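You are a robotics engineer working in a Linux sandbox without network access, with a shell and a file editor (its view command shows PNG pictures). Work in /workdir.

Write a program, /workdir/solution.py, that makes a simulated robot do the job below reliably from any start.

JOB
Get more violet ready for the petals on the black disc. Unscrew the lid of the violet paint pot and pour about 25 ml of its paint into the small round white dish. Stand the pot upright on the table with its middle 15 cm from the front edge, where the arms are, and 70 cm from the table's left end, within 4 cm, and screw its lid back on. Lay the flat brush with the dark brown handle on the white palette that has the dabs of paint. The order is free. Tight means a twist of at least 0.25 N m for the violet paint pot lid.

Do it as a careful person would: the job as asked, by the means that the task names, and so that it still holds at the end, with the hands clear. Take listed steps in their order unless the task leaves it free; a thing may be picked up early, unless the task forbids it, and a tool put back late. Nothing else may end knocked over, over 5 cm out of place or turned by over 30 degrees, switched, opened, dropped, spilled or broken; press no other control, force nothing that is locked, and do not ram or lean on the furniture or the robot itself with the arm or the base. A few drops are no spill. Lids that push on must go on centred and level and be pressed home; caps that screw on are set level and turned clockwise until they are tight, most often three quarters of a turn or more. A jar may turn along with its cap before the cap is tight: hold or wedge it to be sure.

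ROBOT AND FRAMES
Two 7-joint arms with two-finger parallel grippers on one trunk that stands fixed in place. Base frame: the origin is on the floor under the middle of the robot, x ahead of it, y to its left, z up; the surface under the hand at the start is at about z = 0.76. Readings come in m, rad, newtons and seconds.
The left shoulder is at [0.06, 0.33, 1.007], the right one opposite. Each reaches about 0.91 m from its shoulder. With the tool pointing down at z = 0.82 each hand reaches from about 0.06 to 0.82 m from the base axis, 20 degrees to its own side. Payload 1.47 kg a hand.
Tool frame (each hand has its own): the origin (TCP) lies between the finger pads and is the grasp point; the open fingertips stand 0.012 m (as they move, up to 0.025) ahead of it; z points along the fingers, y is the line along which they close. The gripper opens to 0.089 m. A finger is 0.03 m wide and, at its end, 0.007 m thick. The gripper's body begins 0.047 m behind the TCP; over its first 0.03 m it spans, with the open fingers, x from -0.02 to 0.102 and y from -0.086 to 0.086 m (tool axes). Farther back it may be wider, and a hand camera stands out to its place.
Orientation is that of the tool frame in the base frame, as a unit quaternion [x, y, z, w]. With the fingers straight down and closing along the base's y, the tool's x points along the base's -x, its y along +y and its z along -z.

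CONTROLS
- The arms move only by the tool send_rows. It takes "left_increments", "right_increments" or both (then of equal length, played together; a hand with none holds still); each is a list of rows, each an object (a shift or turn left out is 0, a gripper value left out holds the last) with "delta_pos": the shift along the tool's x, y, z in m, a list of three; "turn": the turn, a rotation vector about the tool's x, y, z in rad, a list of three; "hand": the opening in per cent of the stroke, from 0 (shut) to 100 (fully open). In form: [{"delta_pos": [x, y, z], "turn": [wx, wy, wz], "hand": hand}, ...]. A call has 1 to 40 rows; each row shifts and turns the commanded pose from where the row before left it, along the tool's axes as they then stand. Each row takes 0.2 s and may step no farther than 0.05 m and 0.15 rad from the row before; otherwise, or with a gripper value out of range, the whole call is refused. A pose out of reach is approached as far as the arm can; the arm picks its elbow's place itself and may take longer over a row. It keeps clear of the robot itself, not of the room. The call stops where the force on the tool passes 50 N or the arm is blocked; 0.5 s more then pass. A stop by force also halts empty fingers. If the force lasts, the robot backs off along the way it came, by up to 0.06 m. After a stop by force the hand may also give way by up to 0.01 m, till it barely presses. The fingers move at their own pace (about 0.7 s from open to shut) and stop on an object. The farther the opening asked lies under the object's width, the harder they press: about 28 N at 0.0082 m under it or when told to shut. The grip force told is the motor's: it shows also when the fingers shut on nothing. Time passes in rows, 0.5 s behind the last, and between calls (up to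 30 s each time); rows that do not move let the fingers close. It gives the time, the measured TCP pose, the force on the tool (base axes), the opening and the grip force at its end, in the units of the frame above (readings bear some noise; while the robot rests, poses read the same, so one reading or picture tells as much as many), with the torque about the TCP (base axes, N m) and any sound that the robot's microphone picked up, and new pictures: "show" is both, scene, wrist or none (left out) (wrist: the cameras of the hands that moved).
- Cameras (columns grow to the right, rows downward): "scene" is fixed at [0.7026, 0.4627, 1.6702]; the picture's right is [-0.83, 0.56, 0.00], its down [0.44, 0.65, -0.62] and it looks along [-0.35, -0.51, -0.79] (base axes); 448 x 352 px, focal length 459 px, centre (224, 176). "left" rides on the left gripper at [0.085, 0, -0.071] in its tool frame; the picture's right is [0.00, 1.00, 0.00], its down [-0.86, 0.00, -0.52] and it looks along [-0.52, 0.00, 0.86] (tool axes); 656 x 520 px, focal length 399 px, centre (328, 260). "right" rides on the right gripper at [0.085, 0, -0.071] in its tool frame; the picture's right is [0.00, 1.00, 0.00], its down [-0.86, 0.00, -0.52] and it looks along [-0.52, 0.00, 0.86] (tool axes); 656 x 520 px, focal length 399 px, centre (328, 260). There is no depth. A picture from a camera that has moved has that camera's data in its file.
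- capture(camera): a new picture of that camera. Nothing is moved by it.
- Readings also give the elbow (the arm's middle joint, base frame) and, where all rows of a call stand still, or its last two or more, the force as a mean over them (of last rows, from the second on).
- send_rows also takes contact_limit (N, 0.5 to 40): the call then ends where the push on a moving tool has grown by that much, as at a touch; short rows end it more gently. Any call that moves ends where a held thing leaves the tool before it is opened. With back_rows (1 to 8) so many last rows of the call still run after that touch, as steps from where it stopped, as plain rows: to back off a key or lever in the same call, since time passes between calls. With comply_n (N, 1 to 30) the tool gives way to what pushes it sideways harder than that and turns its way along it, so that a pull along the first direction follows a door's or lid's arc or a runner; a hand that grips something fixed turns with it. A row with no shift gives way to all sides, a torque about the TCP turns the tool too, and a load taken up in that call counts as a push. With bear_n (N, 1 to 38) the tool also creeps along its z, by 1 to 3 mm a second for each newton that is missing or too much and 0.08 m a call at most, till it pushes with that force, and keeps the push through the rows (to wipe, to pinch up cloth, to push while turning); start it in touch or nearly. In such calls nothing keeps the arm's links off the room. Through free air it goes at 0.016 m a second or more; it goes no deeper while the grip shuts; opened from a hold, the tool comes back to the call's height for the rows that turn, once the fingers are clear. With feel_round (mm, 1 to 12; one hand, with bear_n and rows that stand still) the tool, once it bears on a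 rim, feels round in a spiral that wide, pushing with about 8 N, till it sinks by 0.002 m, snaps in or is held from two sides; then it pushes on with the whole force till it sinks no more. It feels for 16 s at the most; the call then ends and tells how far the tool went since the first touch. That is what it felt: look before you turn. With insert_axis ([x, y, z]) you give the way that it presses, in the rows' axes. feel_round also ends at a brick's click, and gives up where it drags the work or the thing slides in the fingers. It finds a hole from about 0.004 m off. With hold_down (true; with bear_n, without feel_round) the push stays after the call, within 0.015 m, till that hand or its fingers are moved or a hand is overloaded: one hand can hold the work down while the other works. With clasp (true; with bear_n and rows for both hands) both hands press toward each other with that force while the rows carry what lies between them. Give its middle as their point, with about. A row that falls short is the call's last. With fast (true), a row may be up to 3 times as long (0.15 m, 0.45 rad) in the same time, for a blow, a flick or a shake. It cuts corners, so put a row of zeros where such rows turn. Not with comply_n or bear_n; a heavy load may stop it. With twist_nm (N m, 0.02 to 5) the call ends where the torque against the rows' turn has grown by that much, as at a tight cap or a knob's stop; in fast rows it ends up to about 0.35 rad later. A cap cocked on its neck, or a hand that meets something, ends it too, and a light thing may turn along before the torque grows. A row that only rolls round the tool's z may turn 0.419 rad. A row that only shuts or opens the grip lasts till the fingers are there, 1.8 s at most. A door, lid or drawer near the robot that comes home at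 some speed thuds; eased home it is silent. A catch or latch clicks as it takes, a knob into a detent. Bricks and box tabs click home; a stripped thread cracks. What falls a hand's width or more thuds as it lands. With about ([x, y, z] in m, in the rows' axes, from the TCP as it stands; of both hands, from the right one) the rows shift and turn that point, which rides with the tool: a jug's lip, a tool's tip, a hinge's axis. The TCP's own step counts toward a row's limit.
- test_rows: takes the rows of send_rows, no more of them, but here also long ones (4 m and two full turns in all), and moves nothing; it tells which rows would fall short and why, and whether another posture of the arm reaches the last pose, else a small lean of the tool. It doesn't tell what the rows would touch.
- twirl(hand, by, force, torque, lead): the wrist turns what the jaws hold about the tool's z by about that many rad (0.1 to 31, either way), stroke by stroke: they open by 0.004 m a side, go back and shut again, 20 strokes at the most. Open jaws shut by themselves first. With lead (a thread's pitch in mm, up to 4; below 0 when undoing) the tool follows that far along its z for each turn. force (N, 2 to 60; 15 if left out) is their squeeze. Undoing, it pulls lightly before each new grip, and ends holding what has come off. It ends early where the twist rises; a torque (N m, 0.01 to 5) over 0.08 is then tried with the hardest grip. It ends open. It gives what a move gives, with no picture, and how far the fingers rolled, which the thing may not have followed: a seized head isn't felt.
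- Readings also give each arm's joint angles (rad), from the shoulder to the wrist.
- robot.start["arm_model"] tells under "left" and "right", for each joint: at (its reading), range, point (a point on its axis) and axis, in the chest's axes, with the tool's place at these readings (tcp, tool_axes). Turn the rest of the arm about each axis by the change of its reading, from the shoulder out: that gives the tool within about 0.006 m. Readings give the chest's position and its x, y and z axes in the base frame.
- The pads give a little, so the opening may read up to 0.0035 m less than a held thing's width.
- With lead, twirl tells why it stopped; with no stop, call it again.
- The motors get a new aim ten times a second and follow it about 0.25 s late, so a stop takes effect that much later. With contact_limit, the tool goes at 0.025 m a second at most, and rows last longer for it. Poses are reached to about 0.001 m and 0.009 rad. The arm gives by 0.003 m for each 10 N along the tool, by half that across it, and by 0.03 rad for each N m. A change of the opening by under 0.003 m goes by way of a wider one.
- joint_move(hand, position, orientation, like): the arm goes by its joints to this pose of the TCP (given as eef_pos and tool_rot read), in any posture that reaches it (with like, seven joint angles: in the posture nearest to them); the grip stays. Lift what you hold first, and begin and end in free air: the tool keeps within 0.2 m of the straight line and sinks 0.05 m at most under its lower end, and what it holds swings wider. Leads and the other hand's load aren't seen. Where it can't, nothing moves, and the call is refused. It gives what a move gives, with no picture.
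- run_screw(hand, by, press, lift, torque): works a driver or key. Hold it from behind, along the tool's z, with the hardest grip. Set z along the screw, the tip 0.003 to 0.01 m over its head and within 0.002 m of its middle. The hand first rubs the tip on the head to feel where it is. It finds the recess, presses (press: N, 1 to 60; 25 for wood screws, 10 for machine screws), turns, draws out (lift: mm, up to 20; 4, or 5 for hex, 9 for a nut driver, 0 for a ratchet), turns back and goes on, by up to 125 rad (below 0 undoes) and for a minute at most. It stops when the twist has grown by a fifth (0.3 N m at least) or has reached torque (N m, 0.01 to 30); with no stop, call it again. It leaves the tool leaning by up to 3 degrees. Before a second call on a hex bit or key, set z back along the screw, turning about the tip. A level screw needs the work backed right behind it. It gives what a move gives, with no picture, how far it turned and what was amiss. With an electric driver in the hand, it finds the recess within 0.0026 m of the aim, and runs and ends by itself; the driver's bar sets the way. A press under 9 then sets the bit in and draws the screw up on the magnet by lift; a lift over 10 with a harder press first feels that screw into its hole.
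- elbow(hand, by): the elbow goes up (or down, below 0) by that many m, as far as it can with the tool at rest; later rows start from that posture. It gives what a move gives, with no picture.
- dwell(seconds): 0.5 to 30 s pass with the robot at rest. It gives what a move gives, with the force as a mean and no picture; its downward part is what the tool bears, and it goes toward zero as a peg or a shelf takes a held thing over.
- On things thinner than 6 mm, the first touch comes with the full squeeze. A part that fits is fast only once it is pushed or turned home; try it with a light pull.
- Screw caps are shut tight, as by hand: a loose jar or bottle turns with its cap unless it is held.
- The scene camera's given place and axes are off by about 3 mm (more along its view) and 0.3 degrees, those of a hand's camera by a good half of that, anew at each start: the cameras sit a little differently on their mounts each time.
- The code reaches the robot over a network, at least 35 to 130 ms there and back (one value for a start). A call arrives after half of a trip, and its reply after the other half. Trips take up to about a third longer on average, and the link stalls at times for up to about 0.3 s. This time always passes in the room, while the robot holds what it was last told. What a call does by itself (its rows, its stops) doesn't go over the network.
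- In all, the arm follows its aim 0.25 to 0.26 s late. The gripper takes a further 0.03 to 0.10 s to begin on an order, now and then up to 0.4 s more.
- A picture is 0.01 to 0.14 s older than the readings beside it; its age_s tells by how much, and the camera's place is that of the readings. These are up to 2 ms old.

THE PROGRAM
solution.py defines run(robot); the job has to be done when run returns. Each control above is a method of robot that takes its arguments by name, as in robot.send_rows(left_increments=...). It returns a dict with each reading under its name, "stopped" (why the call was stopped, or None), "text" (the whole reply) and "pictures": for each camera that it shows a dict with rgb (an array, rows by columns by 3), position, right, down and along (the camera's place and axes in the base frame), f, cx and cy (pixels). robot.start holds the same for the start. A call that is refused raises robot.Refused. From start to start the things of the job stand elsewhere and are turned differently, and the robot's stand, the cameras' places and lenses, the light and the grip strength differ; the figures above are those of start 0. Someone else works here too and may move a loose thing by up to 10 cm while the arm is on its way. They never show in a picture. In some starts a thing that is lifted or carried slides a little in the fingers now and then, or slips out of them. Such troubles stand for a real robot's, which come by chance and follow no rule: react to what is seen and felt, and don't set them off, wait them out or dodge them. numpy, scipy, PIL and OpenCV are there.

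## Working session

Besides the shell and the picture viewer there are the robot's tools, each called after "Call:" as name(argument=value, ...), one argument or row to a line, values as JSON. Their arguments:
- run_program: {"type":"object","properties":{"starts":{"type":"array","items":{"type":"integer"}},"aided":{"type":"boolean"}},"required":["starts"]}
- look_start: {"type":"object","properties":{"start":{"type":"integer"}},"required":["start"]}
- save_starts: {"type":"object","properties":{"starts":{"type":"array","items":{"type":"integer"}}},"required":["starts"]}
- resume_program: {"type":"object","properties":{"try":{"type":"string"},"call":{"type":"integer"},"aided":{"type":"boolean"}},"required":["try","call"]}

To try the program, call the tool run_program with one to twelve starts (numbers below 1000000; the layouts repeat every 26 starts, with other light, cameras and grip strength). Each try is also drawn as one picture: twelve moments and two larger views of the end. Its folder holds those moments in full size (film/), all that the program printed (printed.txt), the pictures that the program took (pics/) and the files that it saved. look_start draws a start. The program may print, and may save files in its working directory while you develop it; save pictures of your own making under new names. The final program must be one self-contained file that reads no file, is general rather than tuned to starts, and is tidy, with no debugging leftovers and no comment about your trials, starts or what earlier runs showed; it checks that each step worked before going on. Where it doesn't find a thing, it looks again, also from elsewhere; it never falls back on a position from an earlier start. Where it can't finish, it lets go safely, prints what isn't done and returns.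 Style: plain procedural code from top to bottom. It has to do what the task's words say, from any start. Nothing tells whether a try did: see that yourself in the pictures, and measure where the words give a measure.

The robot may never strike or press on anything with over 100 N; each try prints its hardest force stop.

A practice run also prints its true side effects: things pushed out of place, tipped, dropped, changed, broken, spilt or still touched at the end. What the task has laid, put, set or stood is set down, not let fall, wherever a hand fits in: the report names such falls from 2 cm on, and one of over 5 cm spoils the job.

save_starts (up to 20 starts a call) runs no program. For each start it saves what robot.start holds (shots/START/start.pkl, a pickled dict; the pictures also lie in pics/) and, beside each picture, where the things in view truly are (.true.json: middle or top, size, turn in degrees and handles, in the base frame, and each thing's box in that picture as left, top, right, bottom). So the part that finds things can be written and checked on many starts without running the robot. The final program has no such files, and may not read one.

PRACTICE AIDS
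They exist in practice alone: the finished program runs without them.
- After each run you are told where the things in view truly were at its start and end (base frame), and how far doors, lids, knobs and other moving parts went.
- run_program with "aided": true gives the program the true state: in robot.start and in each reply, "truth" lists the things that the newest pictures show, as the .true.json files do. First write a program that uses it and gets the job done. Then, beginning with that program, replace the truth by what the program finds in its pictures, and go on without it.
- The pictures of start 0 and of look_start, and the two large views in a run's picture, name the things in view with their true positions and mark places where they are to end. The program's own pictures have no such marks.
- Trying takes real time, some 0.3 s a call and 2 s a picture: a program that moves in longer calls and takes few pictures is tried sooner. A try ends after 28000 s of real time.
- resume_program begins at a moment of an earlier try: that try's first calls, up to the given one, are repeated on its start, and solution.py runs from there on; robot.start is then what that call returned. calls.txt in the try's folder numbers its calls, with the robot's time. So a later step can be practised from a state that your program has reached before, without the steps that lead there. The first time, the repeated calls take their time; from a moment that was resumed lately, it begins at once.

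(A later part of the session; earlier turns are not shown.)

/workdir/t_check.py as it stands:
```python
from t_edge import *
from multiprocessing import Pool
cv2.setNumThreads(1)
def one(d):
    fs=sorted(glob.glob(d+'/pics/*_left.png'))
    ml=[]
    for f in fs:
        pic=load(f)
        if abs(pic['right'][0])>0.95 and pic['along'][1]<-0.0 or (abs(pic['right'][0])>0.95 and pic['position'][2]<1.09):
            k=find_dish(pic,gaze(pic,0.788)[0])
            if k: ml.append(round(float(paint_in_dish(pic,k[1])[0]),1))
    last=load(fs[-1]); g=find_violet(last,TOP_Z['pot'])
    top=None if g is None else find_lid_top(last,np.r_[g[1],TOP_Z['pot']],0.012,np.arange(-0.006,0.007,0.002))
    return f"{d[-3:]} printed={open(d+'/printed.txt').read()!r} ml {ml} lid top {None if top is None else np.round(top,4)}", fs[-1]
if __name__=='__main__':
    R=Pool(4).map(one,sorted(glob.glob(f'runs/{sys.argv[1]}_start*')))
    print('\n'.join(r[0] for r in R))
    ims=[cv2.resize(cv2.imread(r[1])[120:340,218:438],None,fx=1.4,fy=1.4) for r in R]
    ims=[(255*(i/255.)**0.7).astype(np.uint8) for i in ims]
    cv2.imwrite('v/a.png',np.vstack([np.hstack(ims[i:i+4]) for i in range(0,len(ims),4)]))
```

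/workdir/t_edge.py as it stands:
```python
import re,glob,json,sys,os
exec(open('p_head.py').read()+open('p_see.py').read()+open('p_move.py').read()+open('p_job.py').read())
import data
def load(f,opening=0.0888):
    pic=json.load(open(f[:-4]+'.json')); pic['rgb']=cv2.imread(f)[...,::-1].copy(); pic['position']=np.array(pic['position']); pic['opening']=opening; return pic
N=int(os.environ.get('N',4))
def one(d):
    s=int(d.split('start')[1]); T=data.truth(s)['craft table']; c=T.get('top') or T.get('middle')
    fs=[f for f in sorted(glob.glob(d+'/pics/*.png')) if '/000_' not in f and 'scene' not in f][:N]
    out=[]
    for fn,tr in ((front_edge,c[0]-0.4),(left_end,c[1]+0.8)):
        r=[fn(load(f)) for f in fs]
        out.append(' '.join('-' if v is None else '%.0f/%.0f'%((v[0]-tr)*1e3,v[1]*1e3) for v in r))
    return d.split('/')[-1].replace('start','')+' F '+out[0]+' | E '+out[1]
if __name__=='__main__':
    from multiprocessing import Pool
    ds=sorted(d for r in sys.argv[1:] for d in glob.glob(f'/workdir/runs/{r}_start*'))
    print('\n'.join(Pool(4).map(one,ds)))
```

Call:
run_program(
  starts=[150,151,152,153,154,155,158,159,160,161,162,163],
)

```text
start 150: the program ran to its end; ended at 322 s after 114 calls; force stops 0; side effects: none; picture: runs/044_start150/film.png
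truly, at the start (base frame, m): violet paint pot middle [0.42, 0.2, 0.795], turned -90.0 degrees; mixing dish middle [0.236, 0.079, 0.774], turned -25.0 degrees; craft table top [0.588, 0.0, 0.76], turned -90.0 degrees; brown flat brush middle [0.69, -0.042, 0.765], turned 121.0 degrees; paint palette middle [0.594, -0.197, 0.765], turned -89.0 degrees; violet paint pot lid middle [0.42, 0.2, 0.827], turned -90.0 degrees; turntable plate middle [0.6, 0.33, 0.801], turned to -0.0 degrees (shut 0.0, open 360.0); half-painted disc middle [0.646, -0.019, 0.761], turned 12.0 degrees; brown flat brush bristles middle [0.645, 0.032, 0.766], turned to 0.2 degrees (shut 0.0, open 65.0); painting turntable middle [0.6, 0.33, 0.776], turned -90.0 degrees; yellow wide brush middle [0.56, 0.459, 0.765], turned 3.0 degrees
truly, at the end (base frame, m): violet paint pot middle [0.343, 0.1, 0.795], turned -98.0 degrees; mixing dish middle [0.236, 0.079, 0.774], turned -25.0 degrees; craft table top [0.588, 0.0, 0.76], turned -90.0 degrees; brown flat brush middle [0.595, -0.213, 0.766], turned 0.0 degrees; paint palette middle [0.594, -0.197, 0.765], turned -89.0 degrees; rinse jar middle [0.67, -0.365, 0.805], turned -90.0 degrees; brown flat brush bristles middle [0.681, -0.213, 0.767], turned to 0.2 degrees (shut 0.0, open 65.0); paint rag middle [0.537, -0.416, 0.761], its own corners [[0.456, -0.349, 0.761], [0.475, -0.496, 0.763], [0.617, -0.482, 0.767], [0.604, -0.336, 0.762]], 100% lying open; half-painted disc middle [0.648, -0.018, 0.761], turned 12.0 degrees; turntable plate middle [0.6, 0.33, 0.801], turned to -0.0 degrees (shut 0.0, open 360.0); violet paint pot lid middle [0.343, 0.1, 0.827], turned -56.0 degrees; blue round brush middle [0.805, -0.119, 0.764], turned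 -87.0 degrees; brush pot middle [0.83, -0.42, 0.807], turned -90.0 degrees
truly, parts that move: turntable plate turns from 0 (shut) to 360 (open) degrees: -0 at the start, -0 to -0 on the way, -0 at the end; brown flat brush bristles turns from 0 (shut) to 65 (open) degrees: 0.2 at the start, 0.2 to 0.2 on the way, 0.2 at the end; blue round brush bristles turns from 0 (shut) to 65 (open) degrees: 0.3 at the start, 0.3 to 0.3 on the way, 0.3 at the end

start 151: the program ran to its end; ended at 321 s after 114 calls; force stops 0; side effects: none; picture: runs/044_start151/film.png
truly, at the start (base frame, m): violet paint pot middle [0.42, 0.2, 0.795], turned -90.0 degrees; mixing dish middle [0.464, 0.098, 0.774], turned -105.0 degrees; craft table top [0.588, 0.0, 0.76], turned -90.0 degrees; brown flat brush middle [0.69, -0.042, 0.765], turned 121.0 degrees; paint palette middle [0.594, -0.197, 0.765], turned -89.0 degrees; violet paint pot lid middle [0.42, 0.2, 0.827], turned -90.0 degrees; turntable plate middle [0.6, 0.33, 0.801], turned to -0.0 degrees (shut 0.0, open 360.0); painting turntable middle [0.6, 0.33, 0.776], turned -90.0 degrees; half-painted disc middle [0.646, -0.019, 0.761], turned 12.0 degrees; brown flat brush bristles middle [0.645, 0.032, 0.766], turned to 0.2 degrees (shut 0.0, open 65.0)
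truly, at the end (base frame, m): violet paint pot middle [0.337, 0.097, 0.795], turned -101.0 degrees; mixing dish middle [0.464, 0.098, 0.774], turned -105.0 degrees; craft table top [0.588, 0.0, 0.76], turned -90.0 degrees; brown flat brush middle [0.588, -0.216, 0.766], turned 2.0 degrees; paint palette middle [0.594, -0.197, 0.765], turned -89.0 degrees; rinse jar middle [0.67, -0.365, 0.805], turned -90.0 degrees; brown flat brush bristles middle [0.674, -0.212, 0.767], turned to 0.2 degrees (shut 0.0, open 65.0); paint rag middle [0.537, -0.416, 0.761], its own corners [[0.456, -0.349, 0.761], [0.475, -0.496, 0.763], [0.617, -0.482, 0.767], [0.604, -0.336, 0.762]], 100% lying open; half-painted disc middle [0.644, -0.021, 0.761], turned 12.0 degrees; turntable plate middle [0.6, 0.33, 0.801], turned to -0.0 degrees (shut 0.0, open 360.0); violet paint pot lid middle [0.337, 0.097, 0.827], turned -61.0 degrees; blue round brush middle [0.805, -0.119, 0.764], turned -87.0 degrees; painting turntable middle [0.6, 0.33, 0.776], turned -90.0 degrees; blue paint pot lid middle [0.891, -0.14, 0.827], turned -100.0 degrees; brush pot middle [0.83, -0.42, 0.807], turned -90.0 degrees; black paint pot lid middle [0.915, -0.215, 0.827], turned -93.0 degrees
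truly, parts that move: turntable plate turns from 0 (shut) to 360 (open) degrees: -0 at the start, -0 to -0 on the way, -0 at the end; brown flat brush bristles turns from 0 (shut) to 65 (open) degrees: 0.2 at the start, 0.2 to 0.2 on the way, 0.2 at the end; blue round brush bristles turns from 0 (shut) to 65 (open) degrees: 0.3 at the start, 0.3 to 0.3 on the way, 0.3 at the end

start 152: the program ran to its end; ended at 601 s after 237 calls; force stops 0; side effects: none; picture: runs/044_start152/film.png
truly, at the start (base frame, m): violet paint pot middle [0.42, 0.15, 0.795], turned -90.0 degrees; mixing dish middle [0.349, -0.076, 0.774], turned 31.0 degrees; craft table top [0.588, -0.05, 0.76], turned -90.0 degrees; brown flat brush middle [0.69, -0.092, 0.765], turned 121.0 degrees; paint palette middle [0.594, -0.247, 0.765], turned -89.0 degrees; violet paint pot lid middle [0.42, 0.15, 0.827], turned -90.0 degrees; turntable plate middle [0.6, 0.28, 0.801], turned to -0.0 degrees (shut 0.0, open 360.0); painting turntable middle [0.6, 0.28, 0.776], turned -90.0 degrees; half-painted disc middle [0.646, -0.069, 0.761], turned 12.0 degrees; brown flat brush bristles middle [0.645, -0.018, 0.766], turned to 0.2 degrees (shut 0.0, open 65.0); yellow wide brush middle [0.56, 0.409, 0.765], turned 3.0 degrees; paint rag middle [0.537, -0.466, 0.761], its own corners [[0.456, -0.399, 0.761], [0.475, -0.546, 0.763], [0.617, -0.532, 0.767], [0.604, -0.386, 0.762]], 100% lying open; rinse jar middle [0.67, -0.415, 0.805], turned -90.0 degrees
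truly, at the end (base frame, m): violet paint pot middle [0.334, 0.05, 0.795], turned -99.0 degrees; mixing dish middle [0.349, -0.076, 0.774], turned 31.0 degrees; craft table top [0.588, -0.05, 0.76], turned -90.0 degrees; brown flat brush middle [0.592, -0.266, 0.766], turned 2.0 degrees; paint palette middle [0.594, -0.247, 0.765], turned -89.0 degrees; rinse jar middle [0.67, -0.415, 0.805], turned -90.0 degrees; brown flat brush bristles middle [0.678, -0.262, 0.767], turned to 0.2 degrees (shut 0.0, open 65.0); paint rag middle [0.537, -0.466, 0.761], its own corners [[0.456, -0.399, 0.761], [0.475, -0.546, 0.763], [0.617, -0.532, 0.767], [0.604, -0.386, 0.762]], 100% lying open; half-painted disc middle [0.647, -0.068, 0.761], turned 12.0 degrees; yellow wide brush middle [0.56, 0.409, 0.765], turned 3.0 degrees; old silver disc middle [0.54, 0.53, 0.761], turned -78.0 degrees; turntable plate middle [0.6, 0.28, 0.801], turned to -0.0 degrees (shut 0.0, open 360.0); blue round brush middle [0.805, -0.169, 0.764], turned -87.0 degrees; blue paint pot lid middle [0.891, -0.19, 0.827], turned -100.0 degrees; brush pot middle [0.83, -0.47, 0.807], turned -90.0 degrees; black paint pot lid middle [0.915, -0.265, 0.827], turned -93.0 degrees
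truly, parts that move: turntable plate turns from 0 (shut) to 360 (open) degrees: -0 at the start, -0 to -0 on the way, -0 at the end; brown flat brush bristles turns from 0 (shut) to 65 (open) degrees: 0.2 at the start, 0.2 to 0.2 on the way, 0.2 at the end; blue round brush bristles turns from 0 (shut) to 65 (open) degrees: 0.3 at the start, 0.3 to 0.3 on the way, 0.3 at the end; yellow wide brush bristles turns from 0 (shut) to 65 (open) degrees: 0.3 at the start, 0.3 to 0.3 on the way, 0.3 at the end; red liner brush bristles turns from 0 (shut) to 65 (open) degrees: 0.8 at the start, 0.8 to 0.8 on the way, 0.8 at the end
Not done (pour): the dish is not to be seen
Not done (stand pot): the pot could not be gripped

start 153: the program ran to its end; ended at 354 s after 120 calls; force stops 0; side effects: none; picture: runs/044_start153/film.png
truly, at the start (base frame, m): violet paint pot middle [0.47, 0.15, 0.795], turned -90.0 degrees; mixing dish middle [0.394, -0.226, 0.774], turned -139.0 degrees; craft table top [0.638, -0.05, 0.76], turned -90.0 degrees; brown flat brush middle [0.74, -0.092, 0.765], turned 121.0 degrees; paint palette middle [0.644, -0.247, 0.765], turned -89.0 degrees; violet paint pot lid middle [0.47, 0.15, 0.827], turned -90.0 degrees; turntable plate middle [0.65, 0.28, 0.801], turned to -0.0 degrees (shut 0.0, open 360.0); painting turntable middle [0.65, 0.28, 0.776], turned -90.0 degrees; yellow wide brush middle [0.61, 0.409, 0.765], turned 3.0 degrees; brown flat brush bristles middle [0.695, -0.018, 0.766], turned to 0.2 degrees (shut 0.0, open 65.0); bouquet disc middle [0.74, 0.085, 0.761], turned -90.0 degrees; paint rag middle [0.587, -0.466, 0.761], its own corners [[0.506, -0.399, 0.761], [0.525, -0.546,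 0.763], [0.667, -0.532, 0.767], [0.654, -0.386, 0.762]], 100% lying open
truly, at the end (base frame, m): violet paint pot middle [0.385, 0.048, 0.795], turned -98.0 degrees; mixing dish middle [0.394, -0.226, 0.774], turned -139.0 degrees; craft table top [0.638, -0.05, 0.76], turned -90.0 degrees; brown flat brush middle [0.64, -0.266, 0.766], turned 2.0 degrees; paint palette middle [0.644, -0.247, 0.765], turned -89.0 degrees; brown flat brush bristles middle [0.726, -0.262, 0.767], turned to 0.2 degrees (shut 0.0, open 65.0); rinse jar middle [0.72, -0.415, 0.805], turned -90.0 degrees; paint rag middle [0.587, -0.466, 0.761], its own corners [[0.506, -0.399, 0.761], [0.525, -0.546, 0.763], [0.667, -0.532, 0.767], [0.654, -0.386, 0.762]], 100% lying open; half-painted disc middle [0.698, -0.069, 0.761], turned 12.0 degrees; blue round brush middle [0.855, -0.169, 0.764], turned -87.0 degrees; yellow wide brush middle [0.61, 0.409, 0.765], turned 3.0 degrees; blue paint pot lid middle [0.941, -0.19, 0.827], turned -100.0 degrees; old silver disc middle [0.59, 0.53, 0.761], turned -78.0 degrees; black paint pot lid middle [0.965, -0.265, 0.827], turned -93.0 degrees; brush pot middle [0.88, -0.47, 0.807], turned -90.0 degrees
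truly, parts that move: turntable plate turns from 0 (shut) to 360 (open) degrees: -0 at the start, -0 to -0 on the way, -0 at the end; brown flat brush bristles turns from 0 (shut) to 65 (open) degrees: 0.2 at the start, 0.2 to 0.2 on the way, 0.2 at the end; lamp head turns from -20 (shut) to 50 (open) degrees: 14 at the start, 14 to 14 on the way, 14 at the end; blue round brush bristles turns from 0 (shut) to 65 (open) degrees: 0.3 at the start, 0.3 to 0.3 on the way, 0.3 at the end; yellow wide brush bristles turns from 0 (shut) to 65 (open) degrees: 0.3 at the start, 0.3 to 0.3 on the way, 0.3 at the end

start 154: the program ran to its end; ended at 324 s after 114 calls; force stops 0; side effects: none; picture: runs/044_start154/film.png
truly, at the start (base frame, m): violet paint pot middle [0.42, 0.2, 0.795], turned -90.0 degrees; mixing dish middle [0.232, -0.017, 0.774], turned 177.0 degrees; craft table top [0.588, 0.0, 0.76], turned -90.0 degrees; brown flat brush middle [0.69, -0.042, 0.765], turned 121.0 degrees; paint palette middle [0.424, -0.161, 0.765], turned 90.0 degrees; violet paint pot lid middle [0.42, 0.2, 0.827], turned -90.0 degrees; turntable plate middle [0.6, 0.33, 0.801], turned to -0.0 degrees (shut 0.0, open 360.0); painting turntable middle [0.6, 0.33, 0.776], turned -90.0 degrees; yellow wide brush middle [0.56, 0.459, 0.765], turned 3.0 degrees
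truly, at the end (base frame, m): violet paint pot middle [0.34, 0.102, 0.795], turned -103.0 degrees; mixing dish middle [0.232, -0.017, 0.774], turned 177.0 degrees; craft table top [0.588, 0.0, 0.76], turned -90.0 degrees; brown flat brush middle [0.422, -0.149, 0.766], turned 0.0 degrees; paint palette middle [0.424, -0.161, 0.765], turned 90.0 degrees; brown flat brush bristles middle [0.508, -0.149, 0.767], turned to 0.2 degrees (shut 0.0, open 65.0); yellow wide brush middle [0.56, 0.459, 0.765], turned 3.0 degrees; turntable plate middle [0.6, 0.33, 0.801], turned to -0.0 degrees (shut 0.0, open 360.0); violet paint pot lid middle [0.34, 0.102, 0.827], turned -54.0 degrees; paint rag middle [0.537, -0.416, 0.761], its own corners [[0.456, -0.349, 0.761], [0.475, -0.496, 0.763], [0.617, -0.482, 0.767], [0.604, -0.336, 0.762]], 100% lying open; old silver disc middle [0.54, 0.58, 0.761], turned -78.0 degrees; rinse jar middle [0.67, -0.365, 0.805], turned -90.0 degrees; painting turntable middle [0.6, 0.33, 0.776], turned -90.0 degrees
truly, parts that move: turntable plate turns from 0 (shut) to 360 (open) degrees: -0 at the start, -0 to -0 on the way, -0 at the end; brown flat brush bristles turns from 0 (shut) to 65 (open) degrees: 0.2 at the start, 0.2 to 0.2 on the way, 0.2 at the end; blue round brush bristles turns from 0 (shut) to 65 (open) degrees: 0.3 at the start, 0.3 to 0.3 on the way, 0.3 at the end; yellow wide brush bristles turns from 0 (shut) to 65 (open) degrees: 0.3 at the start, 0.3 to 0.3 on the way, 0.3 at the end

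start 155: the program ran to its end; ended at 328 s after 115 calls; force stops 0; side effects: none; picture: runs/044_start155/film.png
truly, at the start (base frame, m): violet paint pot middle [0.42, 0.25, 0.795], turned -90.0 degrees; mixing dish middle [0.56, 0.202, 0.774], turned 4.0 degrees; craft table top [0.588, 0.05, 0.76], turned -90.0 degrees; brown flat brush middle [0.69, 0.008, 0.765], turned 121.0 degrees; paint palette middle [0.594, -0.147, 0.765], turned -89.0 degrees; violet paint pot lid middle [0.42, 0.25, 0.827], turned -90.0 degrees; turntable plate middle [0.6, 0.38, 0.801], turned to -0.0 degrees (shut 0.0, open 360.0); painting turntable middle [0.6, 0.38, 0.776], turned -90.0 degrees; yellow wide brush middle [0.56, 0.509, 0.765], turned 3.0 degrees; half-painted disc middle [0.646, 0.031, 0.761], turned 12.0 degrees; yellow wide brush bristles middle [0.653, 0.514, 0.766], turned to 0.3 degrees (shut 0.0, open 65.0); brown flat brush bristles middle [0.645, 0.082, 0.766], turned to 0.2 degrees (shut 0.0, open 65.0); old silver disc middle [0.54, 0.63, 0.761], turned -78.0 degrees; bouquet disc middle [0.69, 0.185, 0.761], turned -90.0 degrees; stirring stick middle [0.77, 0.385, 0.761], turned -82.0 degrees; rinse jar middle [0.67, -0.315, 0.805], turned -90.0 degrees
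truly, at the end (base frame, m): violet paint pot middle [0.339, 0.148, 0.795], turned -106.0 degrees; mixing dish middle [0.56, 0.202, 0.774], turned 4.0 degrees; craft table top [0.588, 0.05, 0.76], turned -90.0 degrees; brown flat brush middle [0.592, -0.16, 0.766], turned 0.0 degrees; paint palette middle [0.594, -0.147, 0.765], turned -89.0 degrees; rinse jar middle [0.67, -0.315, 0.805], turned -90.0 degrees; brown flat brush bristles middle [0.678, -0.161, 0.767], turned to 0.2 degrees (shut 0.0, open 65.0); paint rag middle [0.537, -0.366, 0.761], its own corners [[0.456, -0.299, 0.761], [0.475, -0.446, 0.763], [0.617, -0.432, 0.767], [0.604, -0.286, 0.762]], 100% lying open; violet paint pot lid middle [0.339, 0.148, 0.827], turned 3.0 degrees; half-painted disc middle [0.648, 0.032, 0.761], turned 12.0 degrees; blue round brush bristles middle [0.809, -0.154, 0.764], turned to 0.3 degrees (shut 0.0, open 65.0); blue round brush middle [0.805, -0.069, 0.764], turned -87.0 degrees; painting turntable middle [0.6, 0.38, 0.776], turned -90.0 degrees; brush pot middle [0.83, -0.37, 0.807], turned -90.0 degrees
truly, parts that move: turntable plate turns from 0 (shut) to 360 (open) degrees: -0 at the start, -0 to -0 on the way, -0 at the end; yellow wide brush bristles turns from 0 (shut) to 65 (open) degrees: 0.3 at the start, 0.3 to 0.3 on the way, 0.3 at the end; brown flat brush bristles turns from 0 (shut) to 65 (open) degrees: 0.2 at the start, 0.2 to 0.2 on the way, 0.2 at the end; blue round brush bristles turns from 0 (shut) to 65 (open) degrees: 0.3 at the start, 0.3 to 0.3 on the way, 0.3 at the end; red liner brush bristles turns from 0 (shut) to 65 (open) degrees: 0.8 at the start, 0.8 to 0.8 on the way, 0.8 at the end

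start 158: the program ran to its end; ended at 330 s after 114 calls; force stops 0; side effects: none; picture: runs/044_start158/film.png
truly, at the start (base frame, m): violet paint pot middle [0.47, 0.15, 0.795], turned -90.0 degrees; mixing dish middle [0.366, -0.247, 0.774], turned 70.0 degrees; craft table top [0.638, -0.05, 0.76], turned -90.0 degrees; brown flat brush middle [0.74, -0.092, 0.765], turned 121.0 degrees; paint palette middle [0.644, -0.247, 0.765], turned -89.0 degrees; violet paint pot lid middle [0.47, 0.15, 0.827], turned -90.0 degrees; turntable plate middle [0.65, 0.28, 0.801], turned to -0.0 degrees (shut 0.0, open 360.0); painting turntable middle [0.65, 0.28, 0.776], turned -90.0 degrees; yellow wide brush middle [0.61, 0.409, 0.765], turned 3.0 degrees
truly, at the end (base frame, m): violet paint pot middle [0.39, 0.05, 0.795], turned -106.0 degrees; mixing dish middle [0.366, -0.247, 0.774], turned 70.0 degrees; craft table top [0.638, -0.05, 0.76], turned -90.0 degrees; brown flat brush middle [0.642, -0.262, 0.766], turned 2.0 degrees; paint palette middle [0.644, -0.247, 0.765], turned -89.0 degrees; rinse jar middle [0.72, -0.415, 0.805], turned -90.0 degrees; brown flat brush bristles middle [0.728, -0.259, 0.767], turned to 0.2 degrees (shut 0.0, open 65.0); paint rag middle [0.587, -0.466, 0.761], its own corners [[0.506, -0.399, 0.761], [0.525, -0.546, 0.763], [0.667, -0.531, 0.767], [0.654, -0.386, 0.762]], 100% lying open; half-painted disc middle [0.698, -0.067, 0.761], turned 12.0 degrees; yellow wide brush middle [0.61, 0.409, 0.765], turned 3.0 degrees; blue round brush middle [0.855, -0.168, 0.764], turned -87.0 degrees; old silver disc middle [0.59, 0.53, 0.761], turned -78.0 degrees; blue paint pot lid middle [0.941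, -0.19, 0.827], turned -100.0 degrees; brush pot middle [0.88, -0.47, 0.807], turned -90.0 degrees; black paint pot lid middle [0.965, -0.265, 0.827], turned -93.0 degrees; turntable plate middle [0.65, 0.28, 0.801], turned to -0.0 degrees (shut 0.0, open 360.0)
truly, parts that move: turntable plate turns from 0 (shut) to 360 (open) degrees: -0 at the start, -0 to -0 on the way, -0 at the end; brown flat brush bristles turns from 0 (shut) to 65 (open) degrees: 0.2 at the start, 0.2 to 0.2 on the way, 0.2 at the end; blue round brush bristles turns from 0 (shut) to 65 (open) degrees: 0.3 at the start, 0.3 to 0.3 on the way, 0.3 at the end; yellow wide brush bristles turns from 0 (shut) to 65 (open) degrees: 0.3 at the start, 0.3 to 0.3 on the way, 0.3 at the end

start 159: the program ran to its end; ended at 328 s after 114 calls; force stops 0; side effects: none; picture: runs/044_start159/film.png
truly, at the start (base frame, m): violet paint pot middle [0.42, 0.15, 0.795], turned -90.0 degrees; mixing dish middle [0.276, -0.138, 0.774], turned 134.0 degrees; craft table top [0.588, -0.05, 0.76], turned -90.0 degrees; brown flat brush middle [0.69, -0.092, 0.765], turned 121.0 degrees; paint palette middle [0.594, -0.247, 0.765], turned -89.0 degrees; violet paint pot lid middle [0.42, 0.15, 0.827], turned -90.0 degrees; half-painted disc middle [0.646, -0.069, 0.761], turned 12.0 degrees; brown flat brush bristles middle [0.645, -0.018, 0.766], turned to 0.2 degrees (shut 0.0, open 65.0); turntable plate middle [0.6, 0.28, 0.801], turned to -0.0 degrees (shut 0.0, open 360.0); painting turntable middle [0.6, 0.28, 0.776], turned -90.0 degrees; rinse jar middle [0.67, -0.415, 0.805], turned -90.0 degrees; paint rag middle [0.537, -0.466, 0.761], its own corners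 [[0.456, -0.399, 0.761], [0.475, -0.546, 0.763], [0.617, -0.532, 0.767], [0.604, -0.386, 0.762]], 100% lying open; bouquet disc middle [0.69, 0.085, 0.761], turned -90.0 degrees
truly, at the end (base frame, m): violet paint pot middle [0.342, 0.046, 0.795], turned -104.0 degrees; mixing dish middle [0.276, -0.138, 0.774], turned 134.0 degrees; craft table top [0.588, -0.05, 0.76], turned -90.0 degrees; brown flat brush middle [0.61, -0.272, 0.766], turned 0.0 degrees; paint palette middle [0.594, -0.247, 0.765], turned -89.0 degrees; rinse jar middle [0.67, -0.415, 0.805], turned -90.0 degrees; brown flat brush bristles middle [0.697, -0.272, 0.767], turned to 0.2 degrees (shut 0.0, open 65.0); paint rag middle [0.537, -0.466, 0.761], its own corners [[0.456, -0.399, 0.761], [0.475, -0.546, 0.763], [0.617, -0.532, 0.767], [0.604, -0.386, 0.762]], 100% lying open; half-painted disc middle [0.648, -0.069, 0.761], turned 12.0 degrees; yellow wide brush middle [0.56, 0.409, 0.765], turned 3.0 degrees; old silver disc middle [0.54, 0.53, 0.761], turned -78.0 degrees; turntable plate middle [0.6, 0.28, 0.801], turned to -0.0 degrees (shut 0.0, open 360.0); blue round brush middle [0.805, -0.169, 0.764], turned -87.0 degrees; blue paint pot lid middle [0.891, -0.19, 0.827], turned -100.0 degrees; painting turntable middle [0.6, 0.28, 0.776], turned -90.0 degrees; brush pot middle [0.83, -0.47, 0.807], turned -90.0 degrees
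truly, parts that move: brown flat brush bristles turns from 0 (shut) to 65 (open) degrees: 0.2 at the start, 0.2 to 0.2 on the way, 0.2 at the end; turntable plate turns from 0 (shut) to 360 (open) degrees: -0 at the start, -0 to -0 on the way, -0 at the end; blue round brush bristles turns from 0 (shut) to 65 (open) degrees: 0.3 at the start, 0.3 to 0.3 on the way, 0.3 at the end; yellow wide brush bristles turns from 0 (shut) to 65 (open) degrees: 0.3 at the start, 0.3 to 0.3 on the way, 0.3 at the end

start 160: the program ran to its end; ended at 336 s after 114 calls; force stops 0; side effects: none; picture: runs/044_start160/film.png
truly, at the start (base frame, m): violet paint pot middle [0.42, 0.2, 0.795], turned -90.0 degrees; mixing dish middle [0.545, 0.154, 0.774], turned -24.0 degrees; craft table top [0.588, 0.0, 0.76], turned -90.0 degrees; brown flat brush middle [0.69, -0.042, 0.765], turned 121.0 degrees; paint palette middle [0.404, -0.15, 0.765], turned 132.0 degrees; violet paint pot lid middle [0.42, 0.2, 0.827], turned -90.0 degrees; half-painted disc middle [0.646, -0.019, 0.761], turned 12.0 degrees; turntable plate middle [0.6, 0.33, 0.801], turned to -0.0 degrees (shut 0.0, open 360.0); brown flat brush bristles middle [0.645, 0.032, 0.766], turned to 0.2 degrees (shut 0.0, open 65.0); yellow wide brush middle [0.56, 0.459, 0.765], turned 3.0 degrees; yellow wide brush bristles middle [0.653, 0.464, 0.766], turned to 0.3 degrees (shut 0.0, open 65.0); rinse jar middle [0.67, -0.365, 0.805], turned -90.0 degrees; old silver disc middle [0.54, 0.58, 0.761], turned -78.0 degrees; paint rag middle [0.537, -0.416, 0.761], its own corners [[0.456, -0.349, 0.761], [0.475, -0.496, 0.763], [0.617, -0.481, 0.767], [0.604, -0.336, 0.762]], 100%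 lying open; bouquet disc middle [0.69, 0.135, 0.761], turned -90.0 degrees; blue round brush middle [0.805, -0.118, 0.764], turned -87.0 degrees
truly, at the end (base frame, m): violet paint pot middle [0.34, 0.1, 0.795], turned -104.0 degrees; mixing dish middle [0.545, 0.154, 0.774], turned -24.0 degrees; craft table top [0.588, 0.0, 0.76], turned -90.0 degrees; brown flat brush middle [0.387, -0.148, 0.766], turned 43.0 degrees; paint palette middle [0.404, -0.15, 0.765], turned 132.0 degrees; brown flat brush bristles middle [0.451, -0.09, 0.767], turned to 0.2 degrees (shut 0.0, open 65.0); violet paint pot lid middle [0.34, 0.1, 0.827], turned -61.0 degrees; paint rag middle [0.537, -0.416, 0.761], its own corners [[0.456, -0.349, 0.761], [0.475, -0.496, 0.763], [0.617, -0.481, 0.767], [0.604, -0.336, 0.762]], 100% lying open; rinse jar middle [0.67, -0.365, 0.805], turned -90.0 degrees
truly, parts that move: turntable plate turns from 0 (shut) to 360 (open) degrees: -0 at the start, -0 to -0 on the way, -0 at the end; brown flat brush bristles turns from 0 (shut) to 65 (open) degrees: 0.2 at the start, 0.2 to 0.2 on the way, 0.2 at the end; yellow wide brush bristles turns from 0 (shut) to 65 (open) degrees: 0.3 at the start, 0.3 to 0.3 on the way, 0.3 at the end; blue round brush bristles turns from 0 (shut) to 65 (open) degrees: 0.3 at the start, 0.3 to 0.3 on the way, 0.3 at the end

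start 161: the program ran to its end; ended at 328 s after 114 calls; force stops 0; side effects: none; picture: runs/044_start161/film.png
truly, at the start (base frame, m): violet paint pot middle [0.47, 0.2, 0.795], turned -90.0 degrees; mixing dish middle [0.283, 0.065, 0.774], turned -64.0 degrees; craft table top [0.638, 0.0, 0.76], turned -90.0 degrees; brown flat brush middle [0.74, -0.042, 0.765], turned 121.0 degrees; paint palette middle [0.644, -0.197, 0.765], turned -89.0 degrees; violet paint pot lid middle [0.47, 0.2, 0.827], turned -90.0 degrees; turntable plate middle [0.65, 0.33, 0.801], turned to -0.0 degrees (shut 0.0, open 360.0); painting turntable middle [0.65, 0.33, 0.776], turned -90.0 degrees; yellow wide brush middle [0.61, 0.459, 0.765], turned 3.0 degrees; brown flat brush bristles middle [0.695, 0.032, 0.766], turned to 0.2 degrees (shut 0.0, open 65.0); bouquet disc middle [0.74, 0.135, 0.761], turned -90.0 degrees; half-painted disc middle [0.696, -0.019, 0.761], turned 12.0 degrees
truly, at the end (base frame, m): violet paint pot middle [0.383, 0.097, 0.795], turned -105.0 degrees; mixing dish middle [0.283, 0.065, 0.774], turned -64.0 degrees; craft table top [0.638, 0.0, 0.76], turned -90.0 degrees; brown flat brush middle [0.635, -0.212, 0.766], turned 3.0 degrees; paint palette middle [0.645, -0.197, 0.765], turned -89.0 degrees; brown flat brush bristles middle [0.721, -0.208, 0.767], turned to 0.2 degrees (shut 0.0, open 65.0); rinse jar middle [0.72, -0.365, 0.805], turned -90.0 degrees; paint rag middle [0.587, -0.416, 0.761], its own corners [[0.506, -0.349, 0.761], [0.525, -0.496, 0.763], [0.667, -0.482, 0.767], [0.654, -0.336, 0.762]], 100% lying open; half-painted disc middle [0.697, -0.017, 0.761], turned 12.0 degrees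; blue round brush bristles middle [0.859, -0.204, 0.764], turned to 0.3 degrees (shut 0.0, open 65.0); blue round brush middle [0.855, -0.119, 0.764], turned -87.0 degrees; violet paint pot lid middle [0.383, 0.097, 0.827], turned -113.0 degrees; blue paint pot lid middle [0.941, -0.14, 0.827], turned -100.0 degrees; brush pot middle [0.88, -0.42, 0.807], turned -90.0 degrees; turntable plate middle [0.65, 0.33, 0.801], turned to -0.0 degrees (shut 0.0, open 360.0); old silver disc middle [0.59, 0.58, 0.761], turned -78.0 degrees
truly, parts that move: turntable plate turns from 0 (shut) to 360 (open) degrees: -0 at the start, -0 to -0 on the way, -0 at the end; brown flat brush bristles turns from 0 (shut) to 65 (open) degrees: 0.2 at the start, 0.2 to 0.2 on the way, 0.2 at the end; blue round brush bristles turns from 0 (shut) to 65 (open) degrees: 0.3 at the start, 0.3 to 0.3 on the way, 0.3 at the end

start 162: the program ran to its end; ended at 331 s after 114 calls; force stops 0; side effects: none; picture: runs/044_start162/film.png
truly, at the start (base frame, m): violet paint pot middle [0.42, 0.2, 0.795], turned -90.0 degrees; mixing dish middle [0.388, -0.199, 0.774], turned 173.0 degrees; craft table top [0.588, 0.0, 0.76], turned -90.0 degrees; brown flat brush middle [0.69, -0.042, 0.765], turned 121.0 degrees; paint palette middle [0.594, -0.197, 0.765], turned -89.0 degrees; violet paint pot lid middle [0.42, 0.2, 0.827], turned -90.0 degrees; turntable plate middle [0.6, 0.33, 0.801], turned to -0.0 degrees (shut 0.0, open 360.0); painting turntable middle [0.6, 0.33, 0.776], turned -90.0 degrees; half-painted disc middle [0.646, -0.019, 0.761], turned 12.0 degrees; brown flat brush bristles middle [0.645, 0.032, 0.766], turned to 0.2 degrees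 (shut 0.0, open 65.0); bouquet disc middle [0.69, 0.135, 0.761], turned -90.0 degrees; yellow wide brush middle [0.56, 0.459, 0.765], turned 3.0 degrees; rinse jar middle [0.67, -0.365, 0.805], turned -90.0 degrees; paint rag middle [0.537, -0.416, 0.761], its own corners [[0.456, -0.349, 0.761], [0.475, -0.496, 0.763], [0.617, -0.482, 0.767], [0.604, -0.336, 0.762]], 100% lying open
truly, at the end (base frame, m): violet paint pot middle [0.338, 0.101, 0.795], turned -103.0 degrees; mixing dish middle [0.388, -0.199, 0.774], turned 173.0 degrees; craft table top [0.588, 0.0, 0.76], turned -90.0 degrees; brown flat brush middle [0.589, -0.208, 0.766], turned 0.0 degrees; paint palette middle [0.594, -0.197, 0.765], turned -89.0 degrees; brown flat brush bristles middle [0.675, -0.208, 0.767], turned to 0.2 degrees (shut 0.0, open 65.0); rinse jar middle [0.67, -0.365, 0.805], turned -90.0 degrees; paint rag middle [0.537, -0.416, 0.761], its own corners [[0.456, -0.349, 0.761], [0.475, -0.496, 0.763], [0.617, -0.482, 0.767], [0.604, -0.336, 0.762]], 100% lying open; half-painted disc middle [0.648, -0.018, 0.761], turned 12.0 degrees; blue round brush bristles middle [0.809, -0.204, 0.764], turned to 0.3 degrees (shut 0.0, open 65.0); violet paint pot lid middle [0.338, 0.101, 0.827], turned -51.0 degrees; blue round brush middle [0.805, -0.119, 0.764], turned -87.0 degrees; brush pot middle [0.83, -0.42, 0.807], turned -90.0 degrees
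truly, parts that move: turntable plate turns from 0 (shut) to 360 (open) degrees: -0 at the start, -0 to -0 on the way, -0 at the end; brown flat brush bristles turns from 0 (shut) to 65 (open) degrees: 0.2 at the start, 0.2 to 0.2 on the way, 0.2 at the end; blue round brush bristles turns from 0 (shut) to 65 (open) degrees: 0.3 at the start, 0.3 to 0.3 on the way, 0.3 at the end

start 163: the program ran to its end; ended at 367 s after 120 calls; force stops 0; side effects: none; picture: runs/044_start163/film.png
truly, at the start (base frame, m): violet paint pot middle [0.42, 0.25, 0.795], turned -90.0 degrees; mixing dish middle [0.311, 0.064, 0.774], turned -167.0 degrees; craft table top [0.588, 0.05, 0.76], turned -90.0 degrees; brown flat brush middle [0.69, 0.008, 0.765], turned 121.0 degrees; paint palette middle [0.38, -0.142, 0.765], turned -86.0 degrees; violet paint pot lid middle [0.42, 0.25, 0.827], turned -90.0 degrees; turntable plate middle [0.6, 0.38, 0.801], turned to -0.0 degrees (shut 0.0, open 360.0); painting turntable middle [0.6, 0.38, 0.776], turned -90.0 degrees; yellow wide brush middle [0.56, 0.509, 0.765], turned 3.0 degrees; bouquet disc middle [0.69, 0.185, 0.761], turned -90.0 degrees; yellow wide brush bristles middle [0.653, 0.514, 0.766], turned to 0.3 degrees (shut 0.0, open 65.0); brown flat brush bristles middle [0.645, 0.082, 0.766], turned to 0.2 degrees (shut 0.0, open 65.0); half-painted disc middle [0.646, 0.031, 0.761], turned 12.0 degrees; old silver disc middle [0.54, 0.63, 0.761], turned -78.0 degrees; stirring stick middle [0.77, 0.385, 0.761], turned -82.0 degrees; paint rag middle [0.537, -0.366, 0.761], its own corners [[0.456, -0.299, 0.761], [0.475, -0.446, 0.763], [0.617, -0.432, 0.767], [0.604, -0.286, 0.762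]], 100% lying open
truly, at the end (base frame, m): violet paint pot middle [0.338, 0.148, 0.795], turned -105.0 degrees; mixing dish middle [0.311, 0.064, 0.774], turned -167.0 degrees; craft table top [0.588, 0.05, 0.76], turned -90.0 degrees; brown flat brush middle [0.382, -0.16, 0.766], turned 5.0 degrees; paint palette middle [0.38, -0.142, 0.765], turned -86.0 degrees; brown flat brush bristles middle [0.468, -0.152, 0.767], turned to 0.2 degrees (shut 0.0, open 65.0); violet paint pot lid middle [0.338, 0.148, 0.827], turned -40.0 degrees; turntable plate middle [0.6, 0.38, 0.801], turned to -0.0 degrees (shut 0.0, open 360.0); yellow wide brush middle [0.56, 0.509, 0.765], turned 3.0 degrees; paint rag middle [0.537, -0.366, 0.761], its own corners [[0.456, -0.299, 0.761], [0.475, -0.446, 0.763], [0.617, -0.432, 0.767], [0.604, -0.286, 0.762]], 100% lying open; painting turntable middle [0.6, 0.38, 0.776], turned -90.0 degrees; old silver disc middle [0.54, 0.63, 0.761], turned -78.0 degrees; rinse jar middle [0.67, -0.315, 0.805], turned -90.0 degrees
truly, parts that move: turntable plate turns from 0 (shut) to 360 (open) degrees: -0 at the start, -0 to -0 on the way, -0 at the end; yellow wide brush bristles turns from 0 (shut) to 65 (open) degrees: 0.3 at the start, 0.3 to 0.3 on the way, 0.3 at the end; brown flat brush bristles turns from 0 (shut) to 65 (open) degrees: 0.2 at the start, 0.2 to 0.2 on the way, 0.2 at the end; lamp head turns from -20 (shut) to 50 (open) degrees: 14 at the start, 14 to 14 on the way, 14 at the end; blue round brush bristles turns from 0 (shut) to 65 (open) degrees: 0.3 at the start, 0.3 to 0.3 on the way, 0.3 at the end
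```

```bash
cd /workdir && md5sum solution.py old/final_043.py && python3 t_check.py 044 2>&1 | tail -80; ls runs/044_start152 runs/044_start152/pics | head -150
```

```text
83036164540e15a88c0ae37eed3c9203  solution.py
83036164540e15a88c0ae37eed3c9203  old/final_043.py
150 printed='' ml [0.0, 11.8, 18.9, 24.2] lid top [0.2971 0.0858 0.8446]
151 printed='' ml [0.0, 10.5, 22.3, 25.1] lid top [0.3393 0.0958 0.8355]
152 printed='Not done (pour): the dish is not to be seen\nNot done (stand pot): the pot could not be gripped\n' ml [0.0, 13.6, 20.5, 24.9] lid top [ 0.3928 -0.0731  0.8354]
153 printed='' ml [0.0, 13.8, 18.9, 24.4] lid top [0.3868 0.0499 0.834 ]
154 printed='' ml [0.0, 12.9, 21.7, 24.4] lid top [0.3404 0.1016 0.8359]
155 printed='' ml [0.0, 12.3, 20.2, 24.3] lid top [0.3414 0.1487 0.8359]
158 printed='' ml [0.0, 12.3, 20.1, 24.9] lid top [0.3906 0.0476 0.8326]
159 printed='' ml [0.0, 12.8, 21.4, 24.1] lid top [ 0.3186 -0.0834  0.8375]
160 printed='' ml [0.0, 13.2, 21.2, 24.8] lid top [0.3393 0.0973 0.8332]
161 printed='' ml [0.0, 13.8, 20.7, 25.3] lid top [0.3432 0.0748 0.8481]
162 printed='' ml [0.0, 14.0, 20.1, 25.5] lid top [0.3409 0.1018 0.8362]
163 printed='' ml [0.0, 12.1, 20.1, 24.2] lid top [0.3399 0.1465 0.8347]
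runs/044_start152:
calls.txt
film
film.png
pics
printed.txt
solution.py

runs/044_start152/pics:
000_left.json
000_left.png
000_right.json
000_right.png
000_scene.json
000_scene.png
002_left.json
002_left.png
003_right.json
003_right.png
006_left.json
006_left.png
008_left.json
008_left.png
009_right.json
009_right.png
012_right.json
012_right.png
019_right.json
019_right.png
022_right.json
022_right.png
034_right.json
034_right.png
045_right.json
045_right.png
051_left.json
051_left.png
053_left.json
053_left.png
057_left.json
057_left.png
059_left.json
059_left.png
067_left.json
067_left.png
083_left.json
083_left.png
088_left.json
088_left.png
090_left.json
090_left.png
092_left.json
092_left.png
094_left.json
094_left.png
097_left.json
097_left.png
099_left.json
099_left.png
104_left.json
104_left.png
112_left.json
112_left.png
120_left.json
120_left.png
128_left.json
128_left.png
133_left.json
133_left.png
135_left.json
135_left.png
140_left.json
140_left.png
144_left.json
144_left.png
146_left.json
146_left.png
151_left.json
151_left.png
152_left.json
152_left.png
157_left.json
157_left.png
159_left.json
159_left.png
161_left.json
161_left.png
163_left.json
163_left.png
165_left.json
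165_left.png
168_left.json
168_left.png
170_left.json
170_left.png
172_left.json
172_left.png
174_left.json
174_left.png
176_left.json
176_left.png
178_left.json
178_left.png
181_left.json
181_left.png
185_left.json
185_left.png
187_left.json
187_left.png
194_left.json
194_left.png
200_left.json
200_left.png
211_left.json
211_left.png
221_left.json
221_left.png
225_left.json
225_left.png
227_left.json
227_left.png
229_left.json
229_left.png
231_left.json
231_left.png
237_left.json
237_left.png
239_left.json
239_left.png
245_left.json
245_left.png
247_left.json
247_left.png
254_left.json
254_left.png
256_left.json
256_left.png
262_left.json
262_left.png
264_left.json
264_left.png
274_right.json
274_right.png
```

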